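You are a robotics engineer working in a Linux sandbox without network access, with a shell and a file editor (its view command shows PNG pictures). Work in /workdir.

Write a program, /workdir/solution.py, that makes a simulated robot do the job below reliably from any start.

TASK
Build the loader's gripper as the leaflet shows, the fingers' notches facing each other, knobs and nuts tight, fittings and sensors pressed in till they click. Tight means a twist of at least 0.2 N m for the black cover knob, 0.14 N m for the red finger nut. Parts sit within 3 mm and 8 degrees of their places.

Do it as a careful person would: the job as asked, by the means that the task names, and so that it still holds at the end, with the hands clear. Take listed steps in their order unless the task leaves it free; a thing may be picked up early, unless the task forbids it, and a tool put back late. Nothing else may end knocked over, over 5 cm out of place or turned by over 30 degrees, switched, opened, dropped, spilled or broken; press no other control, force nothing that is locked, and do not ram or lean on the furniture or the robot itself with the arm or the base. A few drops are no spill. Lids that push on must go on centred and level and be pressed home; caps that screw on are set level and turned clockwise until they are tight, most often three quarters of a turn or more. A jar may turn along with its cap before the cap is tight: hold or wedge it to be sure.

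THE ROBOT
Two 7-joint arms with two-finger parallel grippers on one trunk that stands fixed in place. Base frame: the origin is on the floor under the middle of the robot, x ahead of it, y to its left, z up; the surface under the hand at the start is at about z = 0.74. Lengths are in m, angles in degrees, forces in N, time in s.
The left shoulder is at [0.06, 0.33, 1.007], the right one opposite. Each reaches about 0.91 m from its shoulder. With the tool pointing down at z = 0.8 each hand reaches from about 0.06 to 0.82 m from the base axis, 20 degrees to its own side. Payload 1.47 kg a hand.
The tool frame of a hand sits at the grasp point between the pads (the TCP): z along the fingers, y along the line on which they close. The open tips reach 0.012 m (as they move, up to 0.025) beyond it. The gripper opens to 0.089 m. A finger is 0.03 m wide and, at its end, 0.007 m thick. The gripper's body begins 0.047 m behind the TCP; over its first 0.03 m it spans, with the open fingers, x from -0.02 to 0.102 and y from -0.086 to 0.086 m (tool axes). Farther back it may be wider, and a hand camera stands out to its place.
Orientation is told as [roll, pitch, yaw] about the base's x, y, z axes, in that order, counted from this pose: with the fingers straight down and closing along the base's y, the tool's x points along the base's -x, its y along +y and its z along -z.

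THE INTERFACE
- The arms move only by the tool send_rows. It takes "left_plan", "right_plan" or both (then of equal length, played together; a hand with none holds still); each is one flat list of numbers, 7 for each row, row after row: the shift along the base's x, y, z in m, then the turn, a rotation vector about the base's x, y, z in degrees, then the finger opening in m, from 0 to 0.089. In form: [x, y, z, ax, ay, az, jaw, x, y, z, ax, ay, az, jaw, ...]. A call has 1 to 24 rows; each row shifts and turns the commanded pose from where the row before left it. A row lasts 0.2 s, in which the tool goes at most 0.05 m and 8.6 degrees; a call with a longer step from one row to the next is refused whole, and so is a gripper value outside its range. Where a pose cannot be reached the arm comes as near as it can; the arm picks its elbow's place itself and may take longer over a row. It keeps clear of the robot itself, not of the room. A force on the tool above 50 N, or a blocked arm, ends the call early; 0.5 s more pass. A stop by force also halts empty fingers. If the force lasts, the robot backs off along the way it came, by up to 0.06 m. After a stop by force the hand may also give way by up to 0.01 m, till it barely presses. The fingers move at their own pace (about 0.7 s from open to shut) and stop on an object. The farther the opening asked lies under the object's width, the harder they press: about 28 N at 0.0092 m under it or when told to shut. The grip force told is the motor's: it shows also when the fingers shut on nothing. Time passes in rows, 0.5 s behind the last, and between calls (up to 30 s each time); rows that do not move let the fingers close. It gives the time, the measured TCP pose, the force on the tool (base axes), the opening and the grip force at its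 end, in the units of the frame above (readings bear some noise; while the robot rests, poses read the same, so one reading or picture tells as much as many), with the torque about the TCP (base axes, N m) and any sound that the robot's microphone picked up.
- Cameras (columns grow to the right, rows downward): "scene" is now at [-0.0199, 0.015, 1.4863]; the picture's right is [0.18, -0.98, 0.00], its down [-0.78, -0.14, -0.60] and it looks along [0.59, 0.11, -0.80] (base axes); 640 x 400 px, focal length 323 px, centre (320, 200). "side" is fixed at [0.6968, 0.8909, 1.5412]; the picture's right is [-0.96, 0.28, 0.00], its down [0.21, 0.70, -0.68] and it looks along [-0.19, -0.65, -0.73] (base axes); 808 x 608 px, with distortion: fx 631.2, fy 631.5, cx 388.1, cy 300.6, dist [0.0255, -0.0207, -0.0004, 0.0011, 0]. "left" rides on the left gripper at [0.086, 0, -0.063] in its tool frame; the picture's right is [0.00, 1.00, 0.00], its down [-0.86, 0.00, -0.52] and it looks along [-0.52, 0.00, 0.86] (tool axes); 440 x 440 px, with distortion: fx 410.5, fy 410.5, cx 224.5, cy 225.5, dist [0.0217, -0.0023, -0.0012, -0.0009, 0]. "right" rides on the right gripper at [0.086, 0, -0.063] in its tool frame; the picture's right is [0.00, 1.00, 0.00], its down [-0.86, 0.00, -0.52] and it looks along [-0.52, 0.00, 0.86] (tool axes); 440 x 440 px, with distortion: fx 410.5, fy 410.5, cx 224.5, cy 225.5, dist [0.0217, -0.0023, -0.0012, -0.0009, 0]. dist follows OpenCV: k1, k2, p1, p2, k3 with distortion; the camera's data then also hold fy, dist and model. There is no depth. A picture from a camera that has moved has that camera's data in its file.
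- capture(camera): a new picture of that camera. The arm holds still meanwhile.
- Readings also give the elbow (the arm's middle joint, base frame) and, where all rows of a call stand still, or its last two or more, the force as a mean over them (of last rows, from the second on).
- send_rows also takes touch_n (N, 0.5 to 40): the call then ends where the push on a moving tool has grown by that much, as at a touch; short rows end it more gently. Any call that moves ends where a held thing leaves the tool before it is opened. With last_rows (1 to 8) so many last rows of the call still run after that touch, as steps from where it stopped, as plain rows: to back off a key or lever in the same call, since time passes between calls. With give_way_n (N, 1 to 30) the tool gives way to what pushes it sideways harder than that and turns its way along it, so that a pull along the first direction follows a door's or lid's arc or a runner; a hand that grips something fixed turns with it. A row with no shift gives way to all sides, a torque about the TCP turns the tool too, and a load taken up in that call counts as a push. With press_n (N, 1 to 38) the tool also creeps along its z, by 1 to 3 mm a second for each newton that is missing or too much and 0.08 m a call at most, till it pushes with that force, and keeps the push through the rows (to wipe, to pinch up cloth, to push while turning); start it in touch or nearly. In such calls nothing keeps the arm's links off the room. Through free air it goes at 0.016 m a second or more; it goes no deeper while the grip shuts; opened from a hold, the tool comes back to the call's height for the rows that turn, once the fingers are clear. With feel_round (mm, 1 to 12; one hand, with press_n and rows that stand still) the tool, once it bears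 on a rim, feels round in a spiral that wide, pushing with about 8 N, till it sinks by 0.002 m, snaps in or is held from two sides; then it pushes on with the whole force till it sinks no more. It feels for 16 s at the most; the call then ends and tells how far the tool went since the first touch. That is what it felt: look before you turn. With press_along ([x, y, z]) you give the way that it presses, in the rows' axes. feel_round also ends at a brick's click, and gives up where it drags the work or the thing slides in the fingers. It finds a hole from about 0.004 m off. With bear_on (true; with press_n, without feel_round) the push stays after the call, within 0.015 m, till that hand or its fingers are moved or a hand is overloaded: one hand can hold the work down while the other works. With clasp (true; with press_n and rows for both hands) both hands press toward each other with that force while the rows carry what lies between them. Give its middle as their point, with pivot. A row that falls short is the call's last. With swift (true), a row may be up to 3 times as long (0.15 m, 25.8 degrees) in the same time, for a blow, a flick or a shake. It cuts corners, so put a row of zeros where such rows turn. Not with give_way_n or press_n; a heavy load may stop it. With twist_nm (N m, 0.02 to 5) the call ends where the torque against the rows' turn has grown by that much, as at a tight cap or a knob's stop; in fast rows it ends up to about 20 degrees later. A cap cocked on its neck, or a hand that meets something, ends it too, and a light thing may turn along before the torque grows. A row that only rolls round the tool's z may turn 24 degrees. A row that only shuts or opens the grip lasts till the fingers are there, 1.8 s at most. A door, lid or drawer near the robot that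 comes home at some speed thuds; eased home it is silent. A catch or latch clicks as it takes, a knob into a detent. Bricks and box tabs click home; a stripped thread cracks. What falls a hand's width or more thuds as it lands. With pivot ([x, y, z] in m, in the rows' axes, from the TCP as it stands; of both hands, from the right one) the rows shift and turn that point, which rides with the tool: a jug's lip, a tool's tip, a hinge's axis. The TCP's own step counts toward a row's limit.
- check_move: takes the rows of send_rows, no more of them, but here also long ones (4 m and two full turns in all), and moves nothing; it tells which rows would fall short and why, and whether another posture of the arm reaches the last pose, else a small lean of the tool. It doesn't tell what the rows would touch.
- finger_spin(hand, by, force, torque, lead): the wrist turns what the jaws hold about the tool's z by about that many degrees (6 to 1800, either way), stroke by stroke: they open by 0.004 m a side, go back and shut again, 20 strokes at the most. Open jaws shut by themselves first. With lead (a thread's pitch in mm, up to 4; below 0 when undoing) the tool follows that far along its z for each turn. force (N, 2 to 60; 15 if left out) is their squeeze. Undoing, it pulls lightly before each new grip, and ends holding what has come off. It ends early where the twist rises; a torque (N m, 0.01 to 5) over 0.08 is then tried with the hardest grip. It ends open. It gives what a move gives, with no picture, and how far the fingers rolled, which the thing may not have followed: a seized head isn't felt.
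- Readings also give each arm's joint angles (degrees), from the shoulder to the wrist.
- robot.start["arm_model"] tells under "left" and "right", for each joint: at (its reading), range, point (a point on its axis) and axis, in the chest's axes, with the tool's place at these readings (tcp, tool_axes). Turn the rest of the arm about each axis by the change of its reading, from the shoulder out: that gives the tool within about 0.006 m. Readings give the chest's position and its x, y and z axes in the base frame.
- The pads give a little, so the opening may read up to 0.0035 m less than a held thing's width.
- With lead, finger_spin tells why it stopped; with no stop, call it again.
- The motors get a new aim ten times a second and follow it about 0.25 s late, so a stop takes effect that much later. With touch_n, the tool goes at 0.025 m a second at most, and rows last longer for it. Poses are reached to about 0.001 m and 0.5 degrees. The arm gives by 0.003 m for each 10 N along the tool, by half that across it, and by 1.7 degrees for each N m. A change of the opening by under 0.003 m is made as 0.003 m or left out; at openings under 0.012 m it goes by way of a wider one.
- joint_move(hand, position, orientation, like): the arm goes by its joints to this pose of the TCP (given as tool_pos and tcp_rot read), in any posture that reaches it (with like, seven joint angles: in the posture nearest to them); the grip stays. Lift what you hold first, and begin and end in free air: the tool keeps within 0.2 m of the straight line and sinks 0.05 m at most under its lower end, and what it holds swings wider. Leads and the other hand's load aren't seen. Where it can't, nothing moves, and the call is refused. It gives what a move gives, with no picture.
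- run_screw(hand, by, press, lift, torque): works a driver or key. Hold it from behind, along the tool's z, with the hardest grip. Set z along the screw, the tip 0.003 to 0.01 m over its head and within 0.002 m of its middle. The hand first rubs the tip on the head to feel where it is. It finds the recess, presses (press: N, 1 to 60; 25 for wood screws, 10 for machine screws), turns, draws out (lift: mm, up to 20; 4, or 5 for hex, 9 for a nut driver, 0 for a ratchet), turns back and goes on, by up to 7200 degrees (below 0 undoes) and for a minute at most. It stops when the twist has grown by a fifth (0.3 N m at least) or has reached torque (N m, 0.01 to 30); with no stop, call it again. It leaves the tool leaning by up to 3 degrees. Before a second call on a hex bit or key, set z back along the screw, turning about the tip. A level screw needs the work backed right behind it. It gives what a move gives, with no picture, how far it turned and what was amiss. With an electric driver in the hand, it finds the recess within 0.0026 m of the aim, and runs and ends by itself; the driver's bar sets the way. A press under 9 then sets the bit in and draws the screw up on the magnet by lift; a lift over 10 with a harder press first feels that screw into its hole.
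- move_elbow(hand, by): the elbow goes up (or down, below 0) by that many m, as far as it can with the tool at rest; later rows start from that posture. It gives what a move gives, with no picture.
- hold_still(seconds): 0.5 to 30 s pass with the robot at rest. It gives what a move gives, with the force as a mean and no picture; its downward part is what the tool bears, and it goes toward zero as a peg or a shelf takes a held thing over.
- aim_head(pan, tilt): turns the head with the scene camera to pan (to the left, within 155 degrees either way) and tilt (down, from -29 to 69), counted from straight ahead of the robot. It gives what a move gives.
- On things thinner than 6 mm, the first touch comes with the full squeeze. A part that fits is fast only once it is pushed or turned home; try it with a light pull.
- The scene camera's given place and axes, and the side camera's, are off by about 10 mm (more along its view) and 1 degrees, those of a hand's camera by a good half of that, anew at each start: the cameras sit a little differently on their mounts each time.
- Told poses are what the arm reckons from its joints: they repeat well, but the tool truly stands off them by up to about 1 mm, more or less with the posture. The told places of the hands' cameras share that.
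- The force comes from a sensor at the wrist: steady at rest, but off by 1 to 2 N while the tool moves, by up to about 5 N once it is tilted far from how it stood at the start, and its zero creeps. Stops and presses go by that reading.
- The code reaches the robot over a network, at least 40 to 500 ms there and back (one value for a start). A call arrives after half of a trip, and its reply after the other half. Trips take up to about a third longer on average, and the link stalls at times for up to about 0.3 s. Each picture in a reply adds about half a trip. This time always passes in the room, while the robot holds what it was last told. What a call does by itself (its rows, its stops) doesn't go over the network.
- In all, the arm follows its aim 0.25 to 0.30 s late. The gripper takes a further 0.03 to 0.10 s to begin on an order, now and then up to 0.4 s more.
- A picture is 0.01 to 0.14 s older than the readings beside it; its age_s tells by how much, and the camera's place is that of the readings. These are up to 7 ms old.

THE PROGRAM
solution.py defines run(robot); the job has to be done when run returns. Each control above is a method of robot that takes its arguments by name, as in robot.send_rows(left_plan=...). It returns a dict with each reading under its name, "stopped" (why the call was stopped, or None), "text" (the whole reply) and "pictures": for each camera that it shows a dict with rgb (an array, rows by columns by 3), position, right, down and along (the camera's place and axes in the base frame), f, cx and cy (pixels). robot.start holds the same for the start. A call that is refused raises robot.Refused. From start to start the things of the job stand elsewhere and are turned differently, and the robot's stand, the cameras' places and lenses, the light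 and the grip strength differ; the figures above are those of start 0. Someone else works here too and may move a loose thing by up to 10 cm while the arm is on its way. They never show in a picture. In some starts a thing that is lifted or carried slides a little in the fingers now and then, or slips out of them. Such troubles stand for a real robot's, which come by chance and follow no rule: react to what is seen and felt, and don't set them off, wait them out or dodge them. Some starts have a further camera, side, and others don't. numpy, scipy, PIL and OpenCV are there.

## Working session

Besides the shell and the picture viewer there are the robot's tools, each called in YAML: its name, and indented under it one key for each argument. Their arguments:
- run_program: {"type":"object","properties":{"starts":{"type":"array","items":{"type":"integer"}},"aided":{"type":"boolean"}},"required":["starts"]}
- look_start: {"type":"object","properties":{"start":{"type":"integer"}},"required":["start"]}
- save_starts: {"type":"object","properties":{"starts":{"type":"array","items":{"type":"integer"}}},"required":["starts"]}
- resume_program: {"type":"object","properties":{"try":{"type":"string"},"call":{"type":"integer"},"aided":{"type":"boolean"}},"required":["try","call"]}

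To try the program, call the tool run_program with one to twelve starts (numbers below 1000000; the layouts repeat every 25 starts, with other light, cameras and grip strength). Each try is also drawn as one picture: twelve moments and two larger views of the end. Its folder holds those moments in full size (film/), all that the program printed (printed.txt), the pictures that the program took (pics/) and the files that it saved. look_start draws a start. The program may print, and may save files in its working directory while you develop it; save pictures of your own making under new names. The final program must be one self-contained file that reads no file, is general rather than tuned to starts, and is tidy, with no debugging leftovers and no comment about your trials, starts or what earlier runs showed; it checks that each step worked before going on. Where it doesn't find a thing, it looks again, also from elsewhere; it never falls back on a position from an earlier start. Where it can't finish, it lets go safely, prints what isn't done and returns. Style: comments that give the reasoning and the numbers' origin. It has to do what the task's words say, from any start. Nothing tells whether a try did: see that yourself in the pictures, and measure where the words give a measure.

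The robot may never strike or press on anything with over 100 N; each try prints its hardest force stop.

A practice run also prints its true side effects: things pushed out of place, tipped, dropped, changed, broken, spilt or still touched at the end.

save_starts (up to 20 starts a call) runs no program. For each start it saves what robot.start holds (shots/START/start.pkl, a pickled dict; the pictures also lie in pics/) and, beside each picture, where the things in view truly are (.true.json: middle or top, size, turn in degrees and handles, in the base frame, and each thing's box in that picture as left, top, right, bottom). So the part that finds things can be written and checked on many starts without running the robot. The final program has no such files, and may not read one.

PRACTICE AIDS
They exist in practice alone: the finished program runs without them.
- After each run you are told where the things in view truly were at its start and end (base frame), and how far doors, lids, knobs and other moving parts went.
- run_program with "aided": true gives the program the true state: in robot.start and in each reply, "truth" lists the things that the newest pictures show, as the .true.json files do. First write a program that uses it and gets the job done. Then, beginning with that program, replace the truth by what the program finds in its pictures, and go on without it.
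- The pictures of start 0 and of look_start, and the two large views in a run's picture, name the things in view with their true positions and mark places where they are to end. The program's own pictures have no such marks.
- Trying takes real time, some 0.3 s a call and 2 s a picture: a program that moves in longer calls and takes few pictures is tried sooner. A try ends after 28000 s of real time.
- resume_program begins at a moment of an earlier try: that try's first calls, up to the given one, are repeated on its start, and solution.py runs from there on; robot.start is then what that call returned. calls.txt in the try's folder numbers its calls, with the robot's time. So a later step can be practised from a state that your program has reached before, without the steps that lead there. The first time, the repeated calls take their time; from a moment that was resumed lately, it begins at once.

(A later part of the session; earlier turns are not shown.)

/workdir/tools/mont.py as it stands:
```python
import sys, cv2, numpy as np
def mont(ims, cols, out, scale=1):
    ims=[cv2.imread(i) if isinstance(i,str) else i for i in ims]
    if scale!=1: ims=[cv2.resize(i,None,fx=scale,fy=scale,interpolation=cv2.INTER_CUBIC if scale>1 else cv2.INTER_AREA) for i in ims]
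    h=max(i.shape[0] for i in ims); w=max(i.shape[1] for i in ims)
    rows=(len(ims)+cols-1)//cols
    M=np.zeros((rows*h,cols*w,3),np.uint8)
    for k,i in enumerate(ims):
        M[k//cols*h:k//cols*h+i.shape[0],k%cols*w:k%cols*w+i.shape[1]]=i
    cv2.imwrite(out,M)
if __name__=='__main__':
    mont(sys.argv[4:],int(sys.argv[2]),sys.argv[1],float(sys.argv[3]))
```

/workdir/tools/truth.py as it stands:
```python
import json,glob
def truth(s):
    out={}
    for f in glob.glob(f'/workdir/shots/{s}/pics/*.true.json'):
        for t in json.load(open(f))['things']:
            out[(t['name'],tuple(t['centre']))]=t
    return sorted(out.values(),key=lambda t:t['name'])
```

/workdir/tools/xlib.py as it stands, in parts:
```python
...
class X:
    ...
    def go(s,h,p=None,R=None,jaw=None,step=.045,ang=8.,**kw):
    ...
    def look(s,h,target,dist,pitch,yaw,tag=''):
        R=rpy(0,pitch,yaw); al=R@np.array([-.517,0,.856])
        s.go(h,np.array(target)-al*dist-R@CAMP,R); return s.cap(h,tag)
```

run_program:
  starts: [0]
  aided: true

```text
start 0: the program crashed; ended at 6 s after 3 calls; force stops 0; side effects: none; picture: runs/003_start0/film.png
truly, at the start (base frame, m): brass pinion middle [0.397, 0.164, 0.754], turned -151.0 degrees; slotted cover middle [0.666, 0.477, 0.757], turned -81.0 degrees; rack slide middle [0.422, 0.56, 0.767], turned 14.0 degrees; blue riser block middle [0.708, 0.131, 0.746], turned 164.0 degrees; notched finger middle [0.432, 0.309, 0.747], turned 8.0 degrees; rack slide middle [0.554, 0.594, 0.767], turned -180.0 degrees; blue riser block middle [0.842, -0.212, 0.746], turned -115.0 degrees; notched finger middle [0.551, -0.307, 0.747], turned -112.0 degrees; black cover knob middle [0.413, 0.458, 0.748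], turned -86.0 degrees; red finger nut middle [0.365, -0.057, 0.748], turned 44.0 degrees; brass air fitting middle [0.695, 0.313, 0.748], turned 27.0 degrees; orange jaw sensor middle [0.467, 0.173, 0.748], turned 57.0 degrees; black cover knob middle [0.383, 0.226, 0.748], turned -36.0 degrees; red finger nut middle [0.547, -0.16, 0.748], turned 23.0 degrees; brass air fitting middle [0.757, 0.082, 0.748], turned -164.0 degrees; orange jaw sensor middle [0.591, -0.047, 0.748], turned -92.0 degrees
truly, at the end (base frame, m): brass pinion middle [0.397, 0.164, 0.754], turned -151.0 degrees; slotted cover middle [0.666, 0.477, 0.757], turned -81.0 degrees; rack slide middle [0.422, 0.56, 0.767], turned 14.0 degrees; blue riser block middle [0.708, 0.131, 0.746], turned 164.0 degrees; notched finger middle [0.432, 0.309, 0.747], turned 8.0 degrees; rack slide middle [0.554, 0.594, 0.767], turned -180.0 degrees; blue riser block middle [0.842, -0.212, 0.746], turned -115.0 degrees; notched finger middle [0.551, -0.307, 0.747], turned -112.0 degrees; black cover knob middle [0.413, 0.458, 0.748], turned -86.0 degrees; red finger nut middle [0.365, -0.057, 0.748], turned 44.0 degrees; brass air fitting middle [0.695, 0.313, 0.748], turned 27.0 degrees; orange jaw sensor middle [0.467, 0.173, 0.748], turned 57.0 degrees; black cover knob middle [0.383, 0.226, 0.748], turned -36.0 degrees; red finger nut middle [0.547, -0.16, 0.748], turned 23.0 degrees; brass air fitting middle [0.757, 0.082, 0.748], turned -164.0 degrees; orange jaw sensor middle [0.591, -0.047, 0.748], turned -92.0 degrees
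['Refused', '__class__', '__delattr__', '__dict__', '__dir__', '__doc__', '__eq__', '__firstlineno__', '__format__', '__ge__', '__getattr__', '__getattribute__', '__getstate__', '__gt__', '__hash__', '__init__', '__init_subclass__', '__le__', '__lt__', '__module__', '__ne__', '__new__', '__reduce__', '__reduce_ex__', '__repr__', '__setattr__', '__sizeof__', '__static_attributes__', '__str__', '__subclasshook__', '__weakref__', '_answer', '_n', 'start']
right go [ 0.35 -0.35  1.05] err [-0.4 -1.3 -0.2] [ 0.1 -0.1  0. ] t 2.1 [32.5, -42.8, -25.6, 135.4, -17.0, 84.6, -165.3] []
t: 2.1
left_tool_pos: [0.4105, 0.2139, 1.0218]
left_tcp_rot: [0.0, -0.1, 0.0]
left_contact_force: [0.0, 0.0, -0.3]
left_moment: [0.0, -0.01, 0.0]
left_gripper_width: 0.0887
left_finger_force: 0.1
left_joint angles: [82.6, -37.3, -50.1, 127.3, -28.2, 80.0, -135.7]
left_elbow: [0.0801, 0.4849, 1.2609]
right_tool_pos: [0.3496, -0.3513, 1.0498]
right_tcp_rot: [0.1, -0.1, 0.0]
right_contact_force: [0.2, 0.2, 0.2]
right_moment: [-0.03, 0.03, -0.01]
right_gripper_width: 0.0887
right_finger_force: 0.0
right_joint angles: [32.5, -42.8, -25.6, 135.4, -17.0, 84.6, -165.3]
right_elbow: [-0.0659, -0.4371, 1.254]
right joints allow a turn about the tool's z of: [360.0, -80.0]
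chest position: [0.0, -0.0001, 1.0072]
chest axes: [[1.0, -0.0001, 0.0], [0.0001, 1.0, 0.0], [0.0, 0.0, 1.0]]
head pan, tilt: [10.4, 52.8]
left go [0.8426 0.2216 1.0308] err [-14.8744   0.1743  -0.6494] [ 0.   0.9 -0.4] t 5.2 [175.6, -62.3, -120.8, 29.9, -61.1, 78.4, -153.9] []
Traceback (most recent call last):
  File "solution.py", line 38, in run
    x.look('left',A+(B-A)*u+U*v,.185,-25 if v>.3 else -15,5)
    ~~~~~~^^^^^^^^^^^^^^^^^^^^^^^^^^^^^^^^^^^^^^^^^^^^^^^^^^
  File "solution.py", line 29, in look
    s.go(h,np.array(target)-al*dist-R@CAMP,R); return s.cap(h,tag)
    ~~~~^^^^^^^^^^^^^^^^^^^^^^^^^^^^^^^^^^^^^
  File "solution.py", line 12, in go
    p0,Ra=s.pose(h)
          ~~~~~~^^^
  File "solution.py", line 10, in pose
    def pose(s,h): return np.array(s.last[h+'_tool_pos']),rpy(*s.last[h+'_tcp_rot'])
                                   ~~~~~~^^^^^^^^^^^^^^^
KeyError: 'left_tool_pos'
```

```bash
cd /workdir; ls -R runs | head -40; cat runs/003_start0/calls.txt; sed -i 's/s.last=s.r.capture(camera=c); return s.last\[.pictures.\]\[c\]/r=s.r.capture(camera=c); s.capr=r; return r["pictures"][c]/' tools/xlib.py
cat > tools/e1.py <<'E'
def run(robot):
    x=X(robot)
    x.go('right',[.35,-.35,1.05])
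    A=np.array([.785,.275,.74]);B=np.array([.822,-.14,.74]);U=np.array([.135,.012,.278])
    for v in(.72,.46,.18):
        for u in ((.14,.38,.62,.86) if v!=.46 else (.86,.62,.38,.14)):
            x.look('left',A+(B-A)*u+U*v,.20,-35 if v>.3 else -20,-5)
    print({k:v for k,v in x.capr.items() if k!='pictures'})
    x.go('left',[.5,.15,1.])
    for p,y in((31,0),(0,0),(0,60),(0,-60),(-15,0)):
        x.look('left',[.6,.15,.77],.28,p,y)
    for t in ([.6,.09,.77],[.6,.21,.77]):
        x.look('left',t,.17,31,0)
        x.look('left',t,.17,0,0)
E
cat tools/xlib.py tools/e1.py > solution.py
```

```text
runs:
003_start0

runs/003_start0:
calls.txt
film
film.png
pics
printed.txt
solution.py

runs/003_start0/film:
00_0s.png
01_0s.png
02_0s.png
03_5s.png
04_5s.png
05_5s.png
06_5s.png
07_5s.png
08_5s.png
09_6s.png
10_6s.png
11_6s.png

runs/003_start0/pics:
000_left.json
000_left.png
000_right.json
000_right.png
000_scene.json
000_scene.png
000_side.json
000_side.png
004_left.json
004_left.png
1 2.1 s send_rows
2 5.2 s send_rows
3 5.4 s capture
```

run_program:
  starts: [0]

```text
start 0: the program ran to its end; ended at 54 s after 44 calls; force stops 0; side effects: none; picture: runs/004_start0/film.png
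truly, at the start (base frame, m): brass pinion middle [0.397, 0.164, 0.754], turned -151.0 degrees; slotted cover middle [0.666, 0.477, 0.757], turned -81.0 degrees; rack slide middle [0.422, 0.56, 0.767], turned 14.0 degrees; blue riser block middle [0.708, 0.131, 0.746], turned 164.0 degrees; notched finger middle [0.432, 0.309, 0.747], turned 8.0 degrees; rack slide middle [0.554, 0.594, 0.767], turned -180.0 degrees; blue riser block middle [0.842, -0.212, 0.746], turned -115.0 degrees; notched finger middle [0.551, -0.307, 0.747], turned -112.0 degrees; black cover knob middle [0.413, 0.458, 0.748], turned -86.0 degrees; red finger nut middle [0.365, -0.057, 0.748], turned 44.0 degrees; brass air fitting middle [0.695, 0.313, 0.748], turned 27.0 degrees; orange jaw sensor middle [0.467, 0.173, 0.748], turned 57.0 degrees; black cover knob middle [0.383, 0.226, 0.748], turned -36.0 degrees; red finger nut middle [0.547, -0.16, 0.748], turned 23.0 degrees; brass air fitting middle [0.757, 0.082, 0.748], turned -164.0 degrees; orange jaw sensor middle [0.591, -0.047, 0.748], turned -92.0 degrees
truly, at the end (base frame, m): brass pinion middle [0.397, 0.164, 0.754], turned -151.0 degrees; slotted cover middle [0.666, 0.477, 0.757], turned -81.0 degrees; rack slide middle [0.422, 0.56, 0.767], turned 14.0 degrees; blue riser block middle [0.708, 0.131, 0.746], turned 164.0 degrees; notched finger middle [0.432, 0.309, 0.747], turned 8.0 degrees; rack slide middle [0.554, 0.594, 0.767], turned -180.0 degrees; blue riser block middle [0.842, -0.212, 0.746], turned -115.0 degrees; notched finger middle [0.551, -0.307, 0.747], turned -112.0 degrees; black cover knob middle [0.413, 0.458, 0.748], turned -86.0 degrees; red finger nut middle [0.365, -0.057, 0.748], turned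 44.0 degrees; brass air fitting middle [0.695, 0.313, 0.748], turned 27.0 degrees; orange jaw sensor middle [0.467, 0.173, 0.748], turned 57.0 degrees; black cover knob middle [0.383, 0.226, 0.748], turned -36.0 degrees; red finger nut middle [0.547, -0.16, 0.748], turned 23.0 degrees; brass air fitting middle [0.757, 0.082, 0.748], turned -164.0 degrees; orange jaw sensor middle [0.591, -0.047, 0.748], turned -92.0 degrees
[]
left go [ 0.8029 -0.0697  0.9465] err [ 20.5038 133.6288  69.268 ] [-0.1 -0.3 -0.5] t 11.6 [175.6, -72.7, -89.9, 45.8, -98.9, 73.8, -141.8] []
left go [0.794  0.0299 0.9465] err [-0.3162  0.6288  0.068 ] [-0.2 -0.2  0.3] t 13.5 [170.3, -75.3, -93.5, 61.6, -102.0, 70.3, -129.0] []
left go [0.7851 0.1295 0.9465] err [ 0.0638 -2.3712 -0.432 ] [-0.1  0.2 -0.1] t 16.1 [152.0, -74.9, -90.2, 78.0, -100.8, 68.8, -130.4] []
left go [0.7763 0.2291 0.9465] err [-0.6562  0.5288  0.268 ] [-0.1  0.   0. ] t 18.2 [136.3, -76.2, -87.1, 88.2, -99.9, 67.0, -135.5] []
left go [0.7613 0.2237 0.8858] err [0.7742 1.8896 1.1364] [ 0.2 -0.1 -0. ] t 20.6 [143.6, -77.7, -90.3, 78.3, -90.4, 76.3, -141.6] []
left go [0.7702 0.1241 0.8858] err [-0.2058 -1.1104 -0.8636] [ 0.2 -0.  -0.1] t 22.7 [159.6, -78.3, -91.9, 66.7, -91.9, 78.0, -137.7] []
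left go [0.7791 0.0245 0.8858] err [-2.4858 21.4896 -0.2636] [ 0.1 -0.  -0.2] t 24.7 [175.6, -80.7, -90.3, 50.1, -95.9, 80.7, -138.6] []
left go [ 0.788  -0.0751  0.8858] err [-11.6658 120.5896  -0.2636] [-0.4 -0.2 -0. ] t 26.3 [175.1, -80.8, -90.2, 50.9, -95.9, 80.3, -138.2] []
{'stopped': None, 'text': 'taken', 'taken': ''}
left go [0.5  0.15 1.  ] err [ 0.3  0.7 -0.4] [ 0.3 -0.2  0. ] t 29.4 [123.4, -73.3, -62.2, 125.2, -79.1, 94.2, -111.8] []
left go [0.6406 0.15   0.9517] err [-23.0298  -0.9      8.492 ] [-0.6 -8.  -0.9] t 31.6 [175.7, -70.5, -91.0, 33.8, -63.8, 124.6, -143.9] []
left go [0.5412 0.15   0.9467] err [-0.14 -0.1  -0.18] [0.3 0.  0.1] t 34.4 [135.0, -66.6, -78.8, 103.5, -64.8, 95.0, -118.0] []
left go [0.5706 0.0991 0.9467] err [ 0.28    0.6877 -0.58  ] [0.  0.  0.5] t 37.3 [146.5, -59.2, -89.3, 92.6, -59.2, 89.3, -60.4] []
left go [0.5706 0.2009 0.9467] err [ 0.08   -4.7877 -0.48  ] [-0.4  0.1  4.9] t 42.0 [139.4, -90.0, -62.6, 99.1, -85.0, 116.7, -175.4] []
left go [0.4975 0.15   0.9255] err [-0.114  -0.2    -0.9516] [0.3 0.3 0.1] t 44.9 [132.4, -94.1, -64.1, 126.9, -92.7, 110.2, -104.7] []
left go [0.6409 0.09   0.8417] err [-22.6809   9.9     13.9931] [-0.  -7.5 -0.1] t 47.5 [175.3, -83.3, -83.0, 42.9, -74.4, 117.5, -136.3] []
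left go [0.5981 0.09   0.8525] err [-0.01  0.   -0.22] [-0.2 -0.   0.4] t 49.3 [151.5, -84.9, -81.4, 90.5, -84.6, 98.4, -116.8] []
left go [0.6409 0.21   0.8417] err [-4.2809 -8.1     0.8931] [-0.5 -2.1 -0.2] t 51.6 [176.3, -82.5, -89.7, 25.9, -73.9, 123.1, -153.2] []
left go [0.5981 0.21   0.8525] err [-0.01 -0.7   0.58] [ 0.4 -0.2  0.2] t 53.8 [133.7, -84.0, -81.2, 100.7, -82.8, 97.6, -124.6] []
```

```bash
cd /workdir; ls runs/004_start0/pics/*.png | tr '\n' ' '; F=($(ls runs/004_start0/pics/*_left.png | tail -n +2)); python3 tools/mont.py v/a.png 4 1 ${F[@]:0:4} ${F[7]} ${F[6]} ${F[5]} ${F[4]} ${F[@]:8:4};  python3 tools/mont.py v/b.png 3 1.3 ${F[@]:12}
```

```text
runs/004_start0/pics/000_left.png runs/004_start0/pics/000_right.png runs/004_start0/pics/000_scene.png runs/004_start0/pics/000_side.png runs/004_start0/pics/003_left.png runs/004_start0/pics/006_left.png runs/004_start0/pics/008_left.png runs/004_start0/pics/010_left.png runs/004_start0/pics/013_left.png runs/004_start0/pics/015_left.png runs/004_start0/pics/018_left.png runs/004_start0/pics/020_left.png runs/004_start0/pics/022_left.png runs/004_start0/pics/025_left.png runs/004_start0/pics/027_left.png runs/004_start0/pics/029_left.png runs/004_start0/pics/033_left.png runs/004_start0/pics/036_left.png runs/004_start0/pics/038_left.png runs/004_start0/pics/041_left.png runs/004_start0/pics/043_left.png runs/004_start0/pics/046_left.png runs/004_start0/pics/048_left.png runs/004_start0/pics/050_left.png runs/004_start0/pics/053_left.png 
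```

View /workdir/v/a.png

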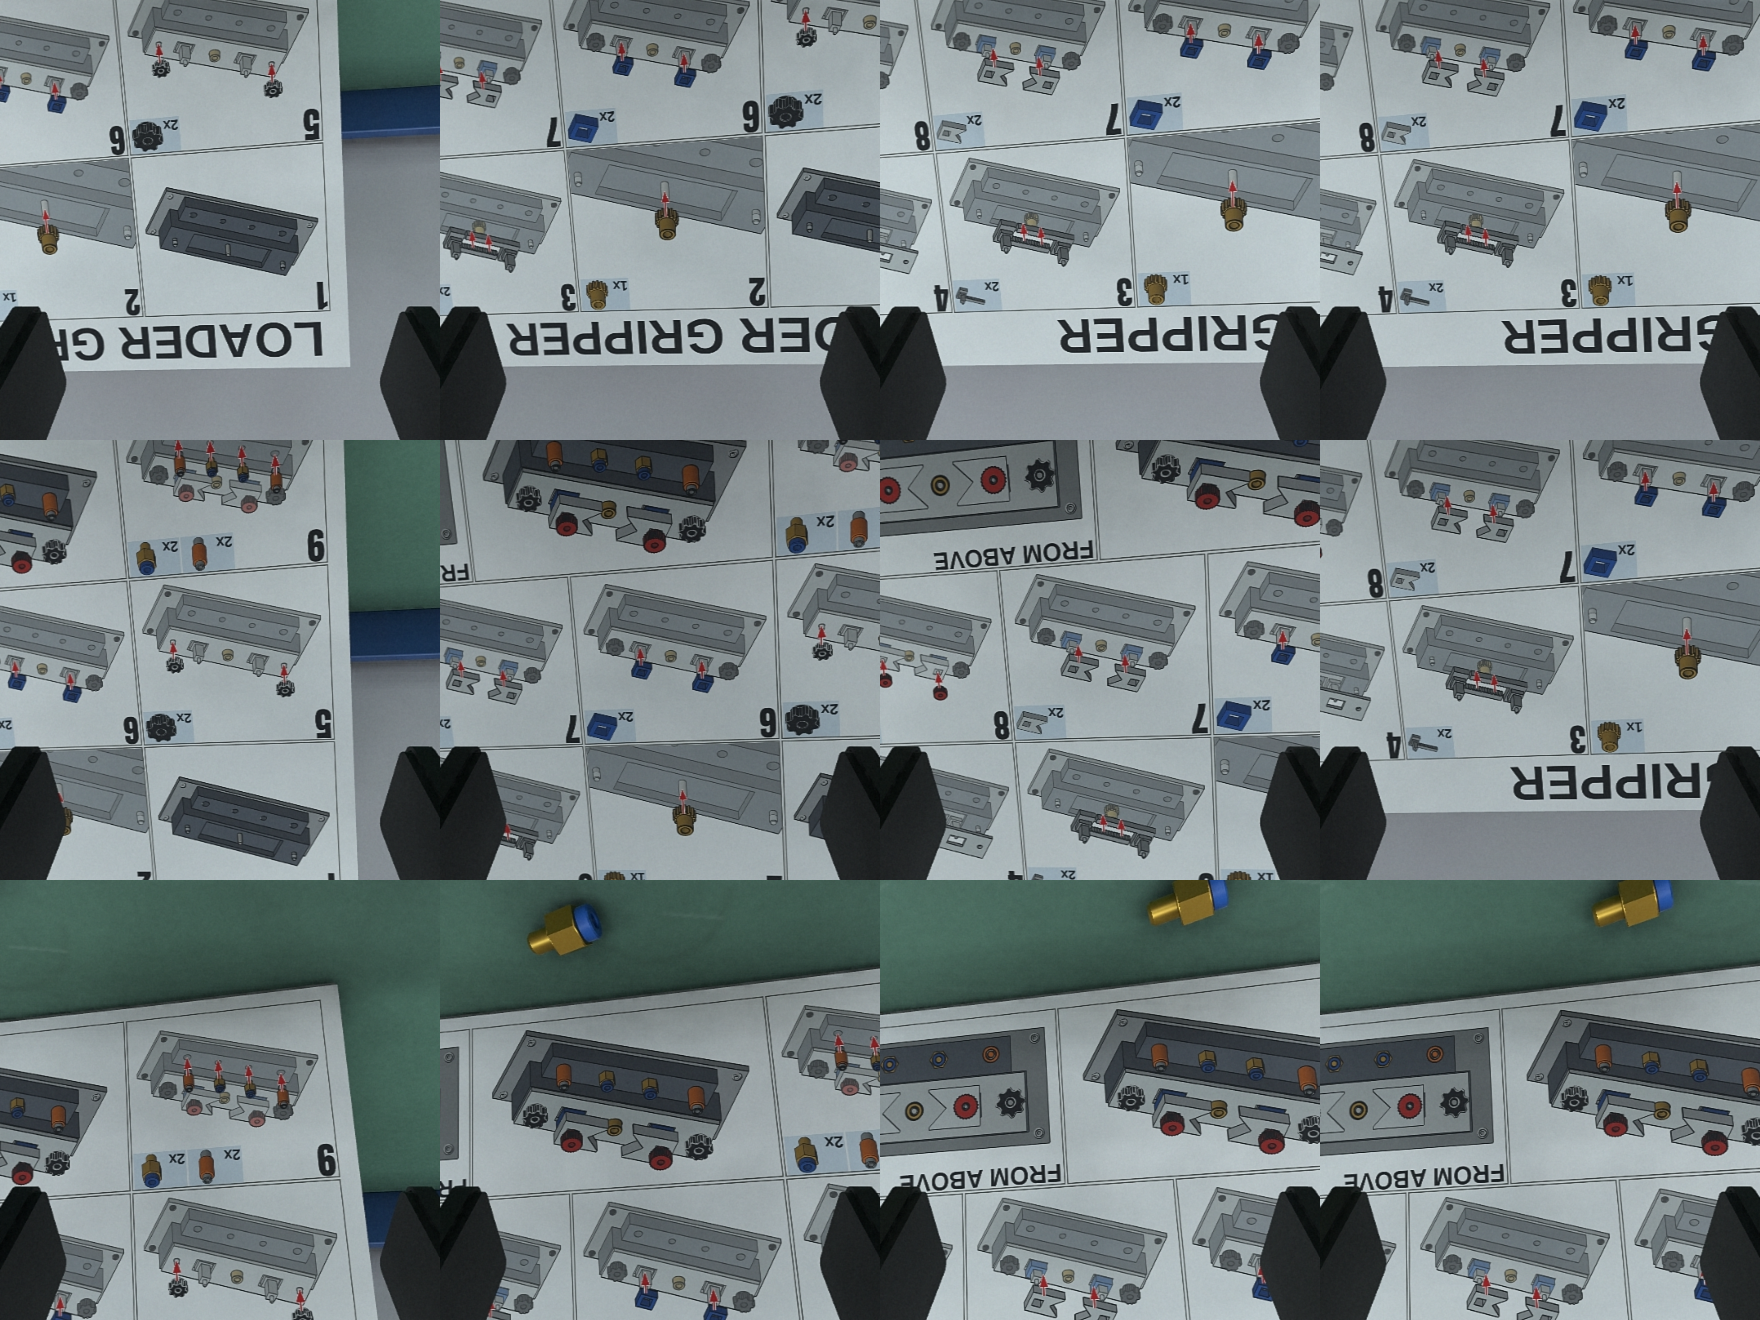

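View /workdir/v/b.png

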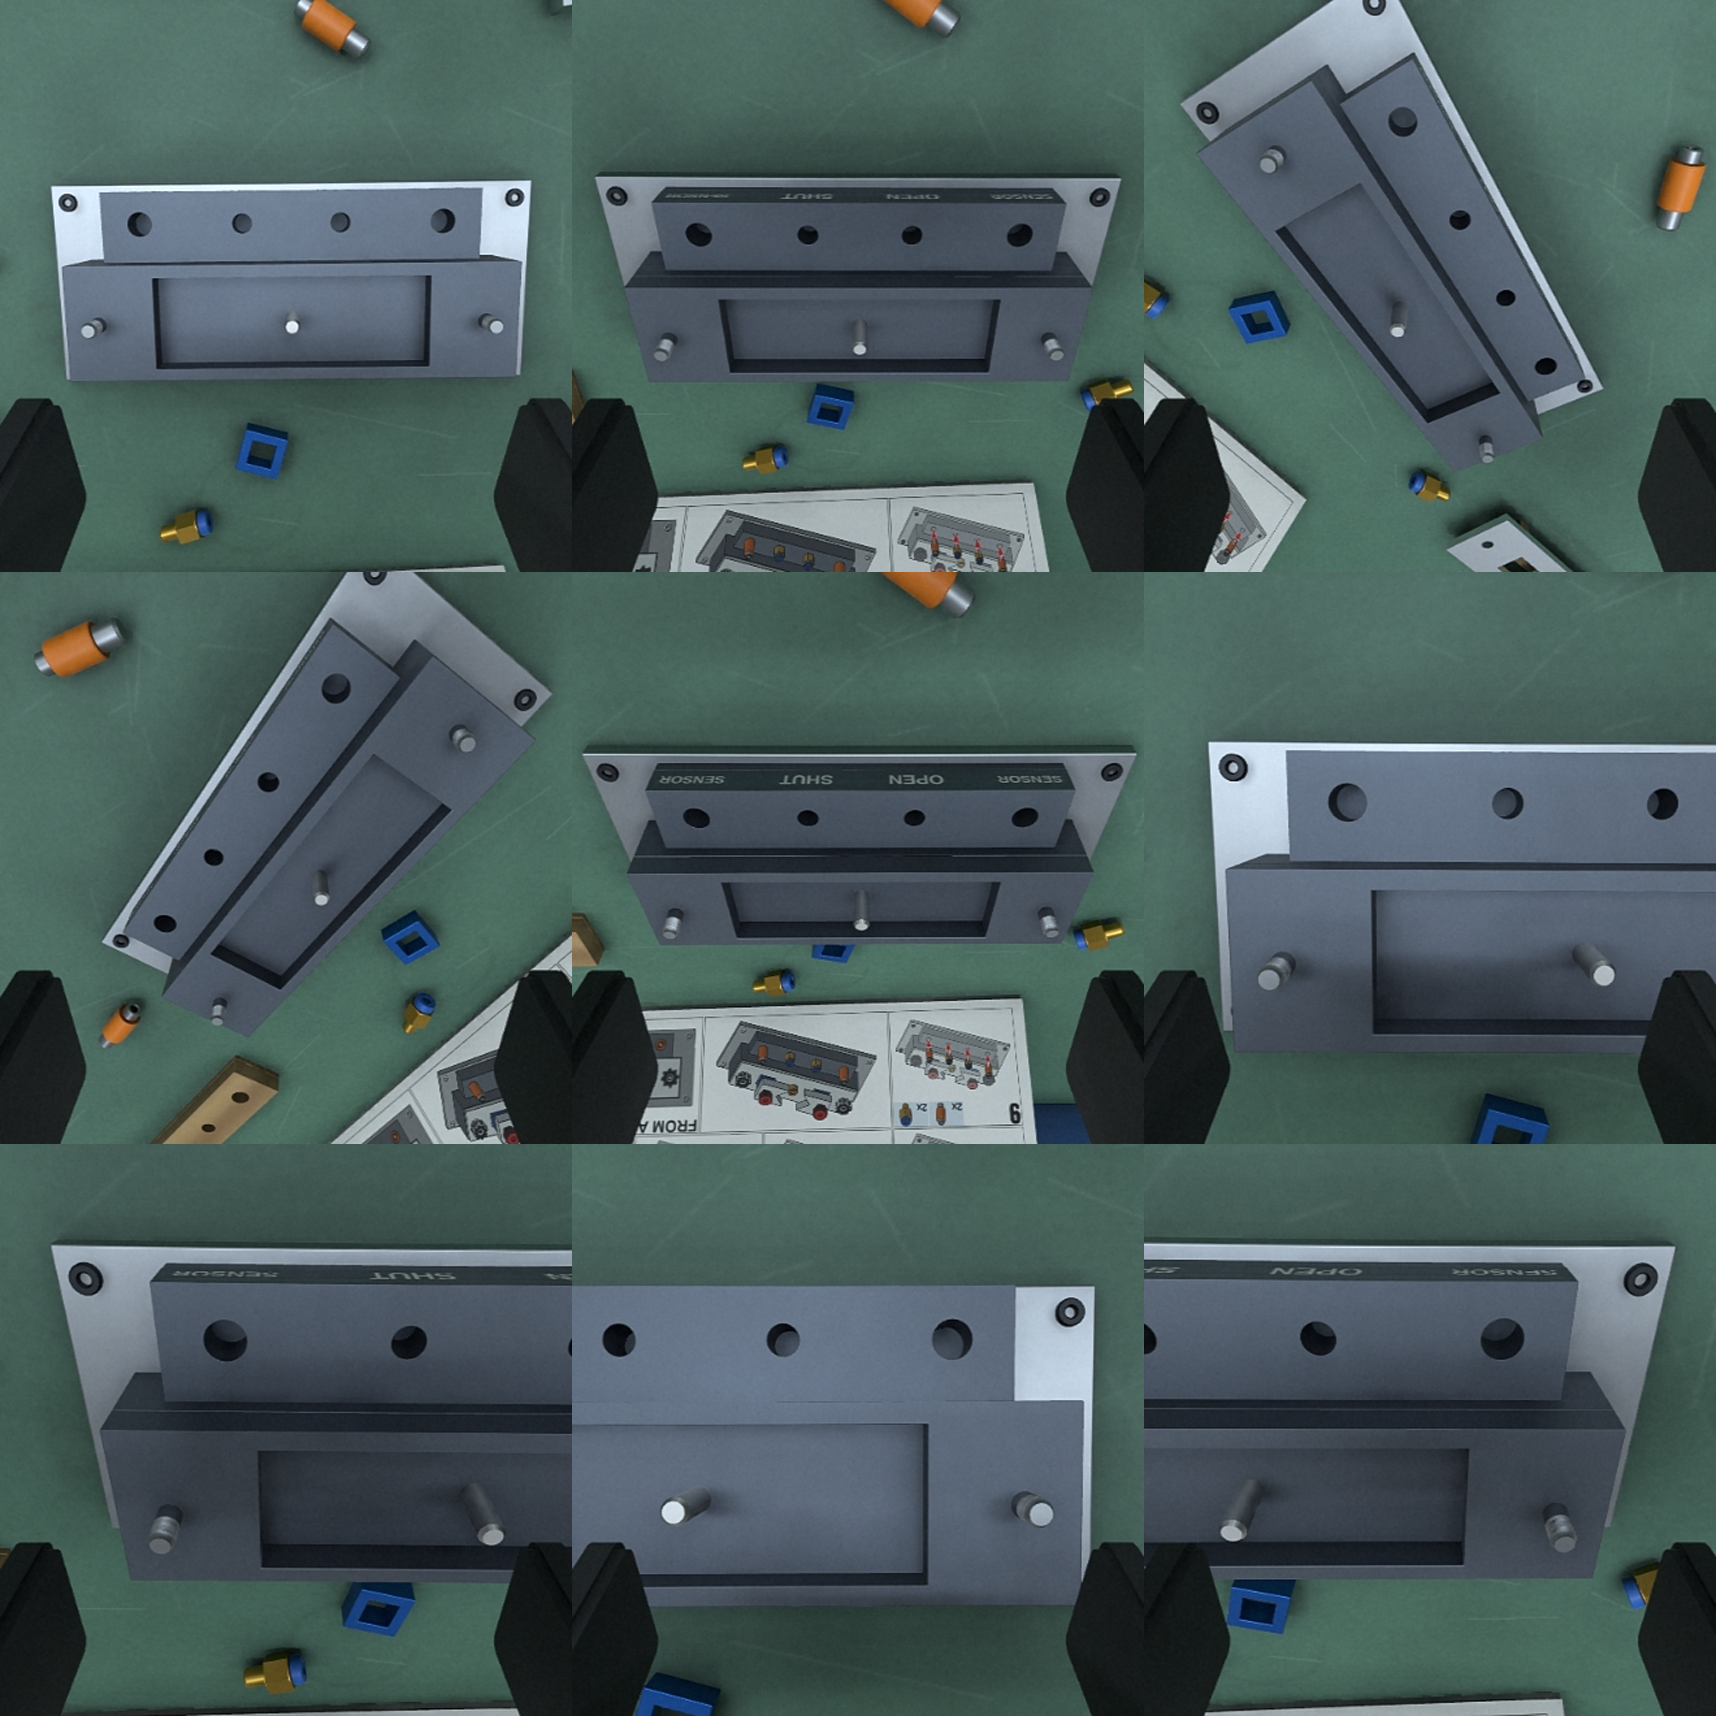

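```bash
cd /workdir; python3 -c "
import cv2,sys
sys.path.insert(0,'tools')
from mont import mont
P='runs/004_start0/pics/%03d_left.png'
def c(n,x0,y0,x1,y1,k=4): return cv2.resize(cv2.imread(P%n)[y0:y1,x0:x1][::-1,::-1].copy(),None,fx=k,fy=k,interpolation=cv2.INTER_LANCZOS4)
mont([c(8,50,150,270,320),c(20,120,40,340,210),c(25,60,130,300,300),c(27,0,130,220,300)],2,'v/a.png')
"
```

```text
(no output)
```

View /workdir/v/a.png

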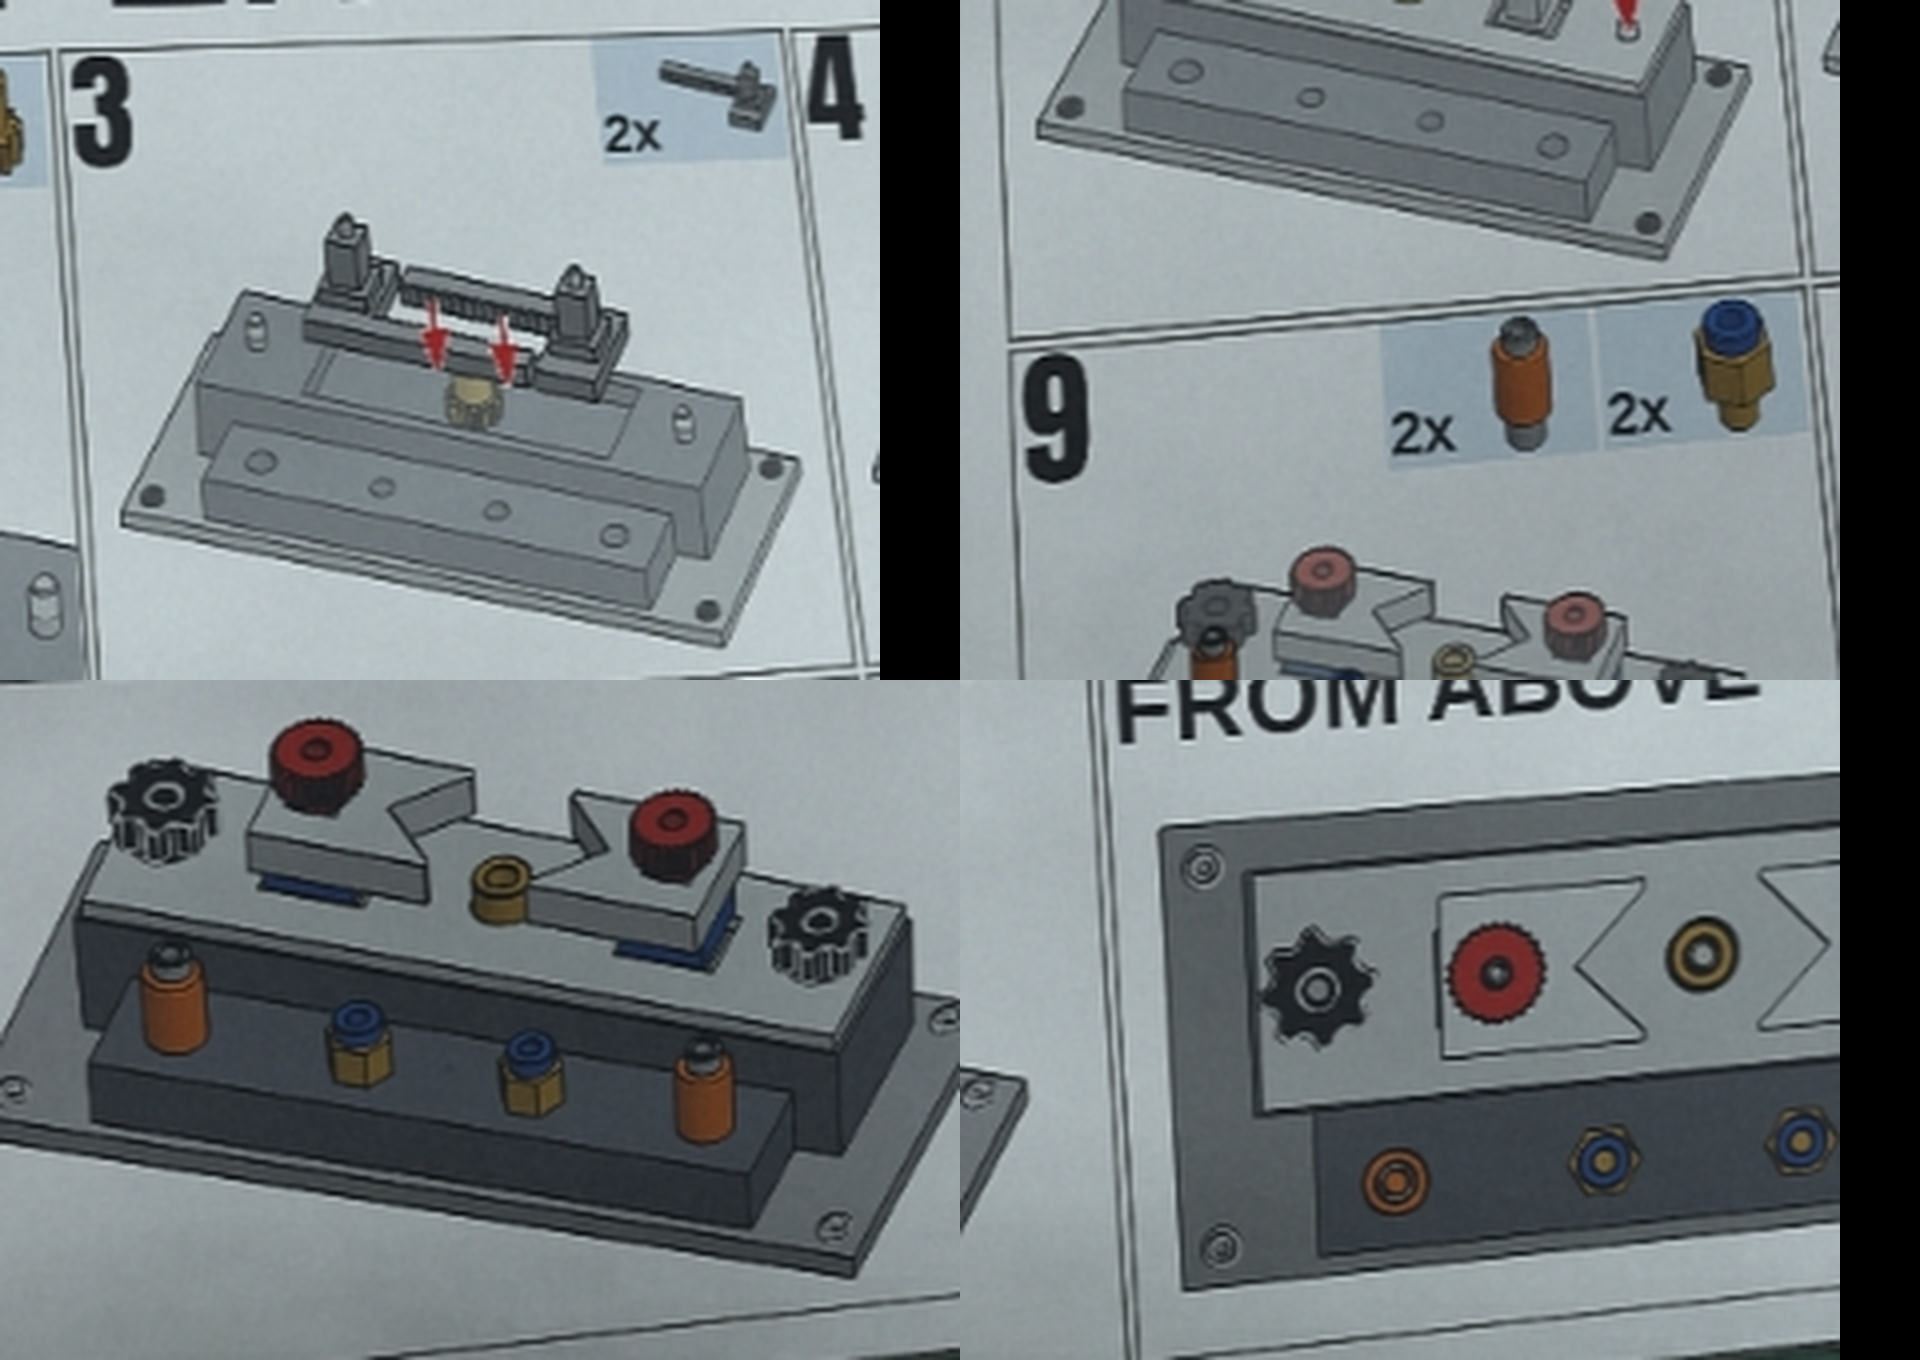

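```bash
cd /workdir; python3 -c "
import sys; sys.path.insert(0,'tools')
from truth import truth
import numpy as np
for s in range(30):
    T=truth(s); o=[]
    for t in T:
        c=np.array(t['centre']); dl=np.hypot(c[0]-.06,c[1]-.33); dr=np.hypot(c[0]-.06,c[1]+.33)
        if min(dl,dr)>.70 or t['tilt'] not in (0,90): o.append('%s(%.2f,%.2f y%d t%d) %.3f'%(t['name'].split()[-1],c[0],c[1],t['yaw'],t['tilt'],min(dl,dr)))
    cv=[t for t in T if 'slotted' in t['name']][0]
    print(s,cv['centre'][:2],cv['yaw'],' | '.join(o))
for s in (0,25): print([(t['name'][:6],t['centre'][:2],t['yaw']) for t in truth(s)])
"

```

```text
0 [0.666, 0.477] -81.0 block(0.84,-0.21 y-115 t0) 0.791 | fitting(0.76,0.08 y-164 t90) 0.740
1 [0.705, 0.227] -81.0 block(0.78,-0.09 y70 t0) 0.757 | finger(0.77,-0.14 y21 t0) 0.731
2 [0.681, 0.398] -95.0 fitting(0.83,-0.36 y-2 t90) 0.770 | pinion(0.74,-0.09 y-17 t0) 0.725 | nut(0.77,-0.15 y-65 t0) 0.728
3 [0.74, 0.264] -94.0 knob(0.83,0.25 y-24 t0) 0.778 | block(0.76,0.03 y-42 t0) 0.759 | fitting(0.91,-0.32 y-132 t90) 0.846 | sensor(0.87,-0.44 y12 t90) 0.815
4 [0.769, 0.291] -70.0 fitting(0.85,-0.29 y-56 t90) 0.791 | pinion(0.83,-0.07 y10 t0) 0.810 | sensor(0.90,-0.37 y47 t90) 0.843 | nut(0.83,-0.46 y77 t0) 0.776 | cover(0.77,0.29 y-70 t0) 0.710
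5 [0.717, 0.233] -88.0 knob(0.73,0.04 y-11 t0) 0.729 | fitting(0.74,-0.03 y-66 t90) 0.746 | slide(0.85,0.22 y-95 t0) 0.795
6 [0.712, 0.391] -95.0 fitting(0.83,-0.11 y-145 t90) 0.798 | pinion(0.73,0.01 y-10 t0) 0.746
7 [0.705, 0.249] -106.0 block(0.80,-0.33 y-149 t0) 0.736 | sensor(0.72,-0.04 y-155 t90) 0.720 | slide(0.72,0.07 y-161 t0) 0.715 | nut(0.76,-0.13 y78 t0) 0.725
8 [0.749, 0.217] -102.0 fitting(0.80,-0.35 y-53 t90) 0.741 | slide(0.74,-0.00 y-59 t0) 0.755
9 [0.714, 0.357] -82.0 knob(0.70,0.04 y68 t0) 0.702 | fitting(0.83,-0.25 y90 t90) 0.776 | sensor(0.74,0.11 y-65 t90) 0.720 | sensor(0.88,-0.32 y-101 t90) 0.821 | slide(0.82,0.33 y109 t0) 0.758
10 [0.725, 0.206] -90.0 block(0.72,-0.07 y-98 t0) 0.708 | pinion(0.73,-0.03 y63 t0) 0.737
11 [0.674, 0.219] -91.0 block(0.75,-0.14 y-32 t0) 0.715 | fitting(0.73,0.03 y109 t90) 0.735 | pinion(0.75,-0.02 y68 t0) 0.758
12 [0.693, 0.207] -91.0 block(0.76,-0.26 y-30 t0) 0.706 | block(0.76,-0.47 y133 t0) 0.718 | pinion(0.74,-0.09 y-127 t0) 0.721
13 [0.685, 0.416] -84.0 sensor(0.86,-0.09 y-86 t90) 0.835 | nut(0.70,0.01 y5 t0) 0.716
14 [0.747, 0.262] -81.0 block(0.75,-0.09 y177 t0) 0.732
15 [0.717, 0.339] -81.0 block(0.70,0.04 y94 t0) 0.703 | fitting(0.75,0.13 y101 t90) 0.721 | fitting(0.70,-0.01 y-18 t90) 0.714 | finger(0.80,-0.26 y-52 t0) 0.741 | nut(0.75,-0.14 y-102 t0) 0.717
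16 [0.692, 0.383] -94.0 nut(0.79,-0.22 y-112 t0) 0.738
17 [0.682, 0.229] -90.0 sensor(0.81,-0.38 y-7 t90) 0.753 | sensor(0.86,-0.32 y-45 t90) 0.797 | nut(0.70,-0.01 y-55 t0) 0.717
18 [0.706, 0.268] -61.0 block(0.71,-0.03 y-139 t0) 0.718
19 [0.7, 0.22] -85.0 slide(0.82,0.28 y-141 t0) 0.759
20 [0.705, 0.428] -98.0 fitting(0.76,-0.17 y36 t90) 0.717 | sensor(0.78,-0.32 y-39 t90) 0.719 | nut(0.75,0.03 y14 t0) 0.752
21 [0.711, 0.368] -82.0 block(0.75,0.09 y97 t0) 0.733 | block(0.78,-0.22 y-55 t0) 0.731 | nut(0.76,-0.15 y66 t0) 0.718
22 [0.717, 0.291] -79.0 block(0.75,0.09 y76 t0) 0.728 | fitting(0.77,-0.21 y106 t90) 0.722 | finger(0.87,-0.25 y66 t0) 0.812
23 [0.669, 0.507] -92.0 block(0.78,-0.27 y110 t0) 0.720 | sensor(0.86,-0.14 y34 t90) 0.823
24 [0.69, 0.373] -74.0 block(0.89,-0.33 y-138 t0) 0.833 | block(0.79,-0.32 y-9 t0) 0.729 | sensor(0.56,-0.10 y-66 t102) 0.555
25 [0.666, 0.477] -81.0 block(0.84,-0.21 y-115 t0) 0.791 | fitting(0.76,0.08 y-164 t90) 0.740
26 [0.705, 0.227] -81.0 block(0.78,-0.09 y70 t0) 0.757 | finger(0.77,-0.14 y21 t0) 0.731
27 [0.681, 0.398] -95.0 fitting(0.83,-0.36 y-2 t90) 0.770 | pinion(0.74,-0.09 y-17 t0) 0.725 | nut(0.77,-0.15 y-65 t0) 0.728
28 [0.74, 0.264] -94.0 knob(0.83,0.25 y-24 t0) 0.778 | block(0.76,0.03 y-42 t0) 0.759 | fitting(0.91,-0.32 y-132 t90) 0.846 | sensor(0.87,-0.44 y12 t90) 0.815
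29 [0.769, 0.291] -70.0 fitting(0.85,-0.29 y-56 t90) 0.791 | pinion(0.83,-0.07 y10 t0) 0.810 | sensor(0.90,-0.37 y47 t90) 0.843 | nut(0.83,-0.46 y77 t0) 0.776 | cover(0.77,0.29 y-70 t0) 0.710
[('black ', [0.413, 0.458], -86.0), ('black ', [0.383, 0.226], -36.0), ('blue r', [0.708, 0.131], 164.0), ('blue r', [0.842, -0.212], -115.0), ('brass ', [0.695, 0.313], 27.0), ('brass ', [0.757, 0.082], -164.0), ('brass ', [0.397, 0.164], -151.0), ('notche', [0.432, 0.309], 8.0), ('notche', [0.551, -0.307], -112.0), ('orange', [0.467, 0.173], 57.0), ('orange', [0.591, -0.047], -92.0), ('rack s', [0.422, 0.56], 14.0), ('rack s', [0.554, 0.594], -180.0), ('red fi', [0.365, -0.057], 44.0), ('red fi', [0.547, -0.16], 23.0), ('slotte', [0.666, 0.477], -81.0)]
[('black ', [0.413, 0.458], -86.0), ('black ', [0.383, 0.226], -36.0), ('blue r', [0.708, 0.131], 164.0), ('blue r', [0.842, -0.212], -115.0), ('brass ', [0.695, 0.313], 27.0), ('brass ', [0.757, 0.082], -164.0), ('brass ', [0.397, 0.164], -151.0), ('notche', [0.432, 0.309], 8.0), ('notche', [0.551, -0.307], -112.0), ('orange', [0.467, 0.173], 57.0), ('orange', [0.591, -0.047], -92.0), ('rack s', [0.422, 0.56], 14.0), ('rack s', [0.554, 0.594], -180.0), ('red fi', [0.365, -0.057], 44.0), ('red fi', [0.547, -0.16], 23.0), ('slotte', [0.666, 0.477], -81.0)]
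```

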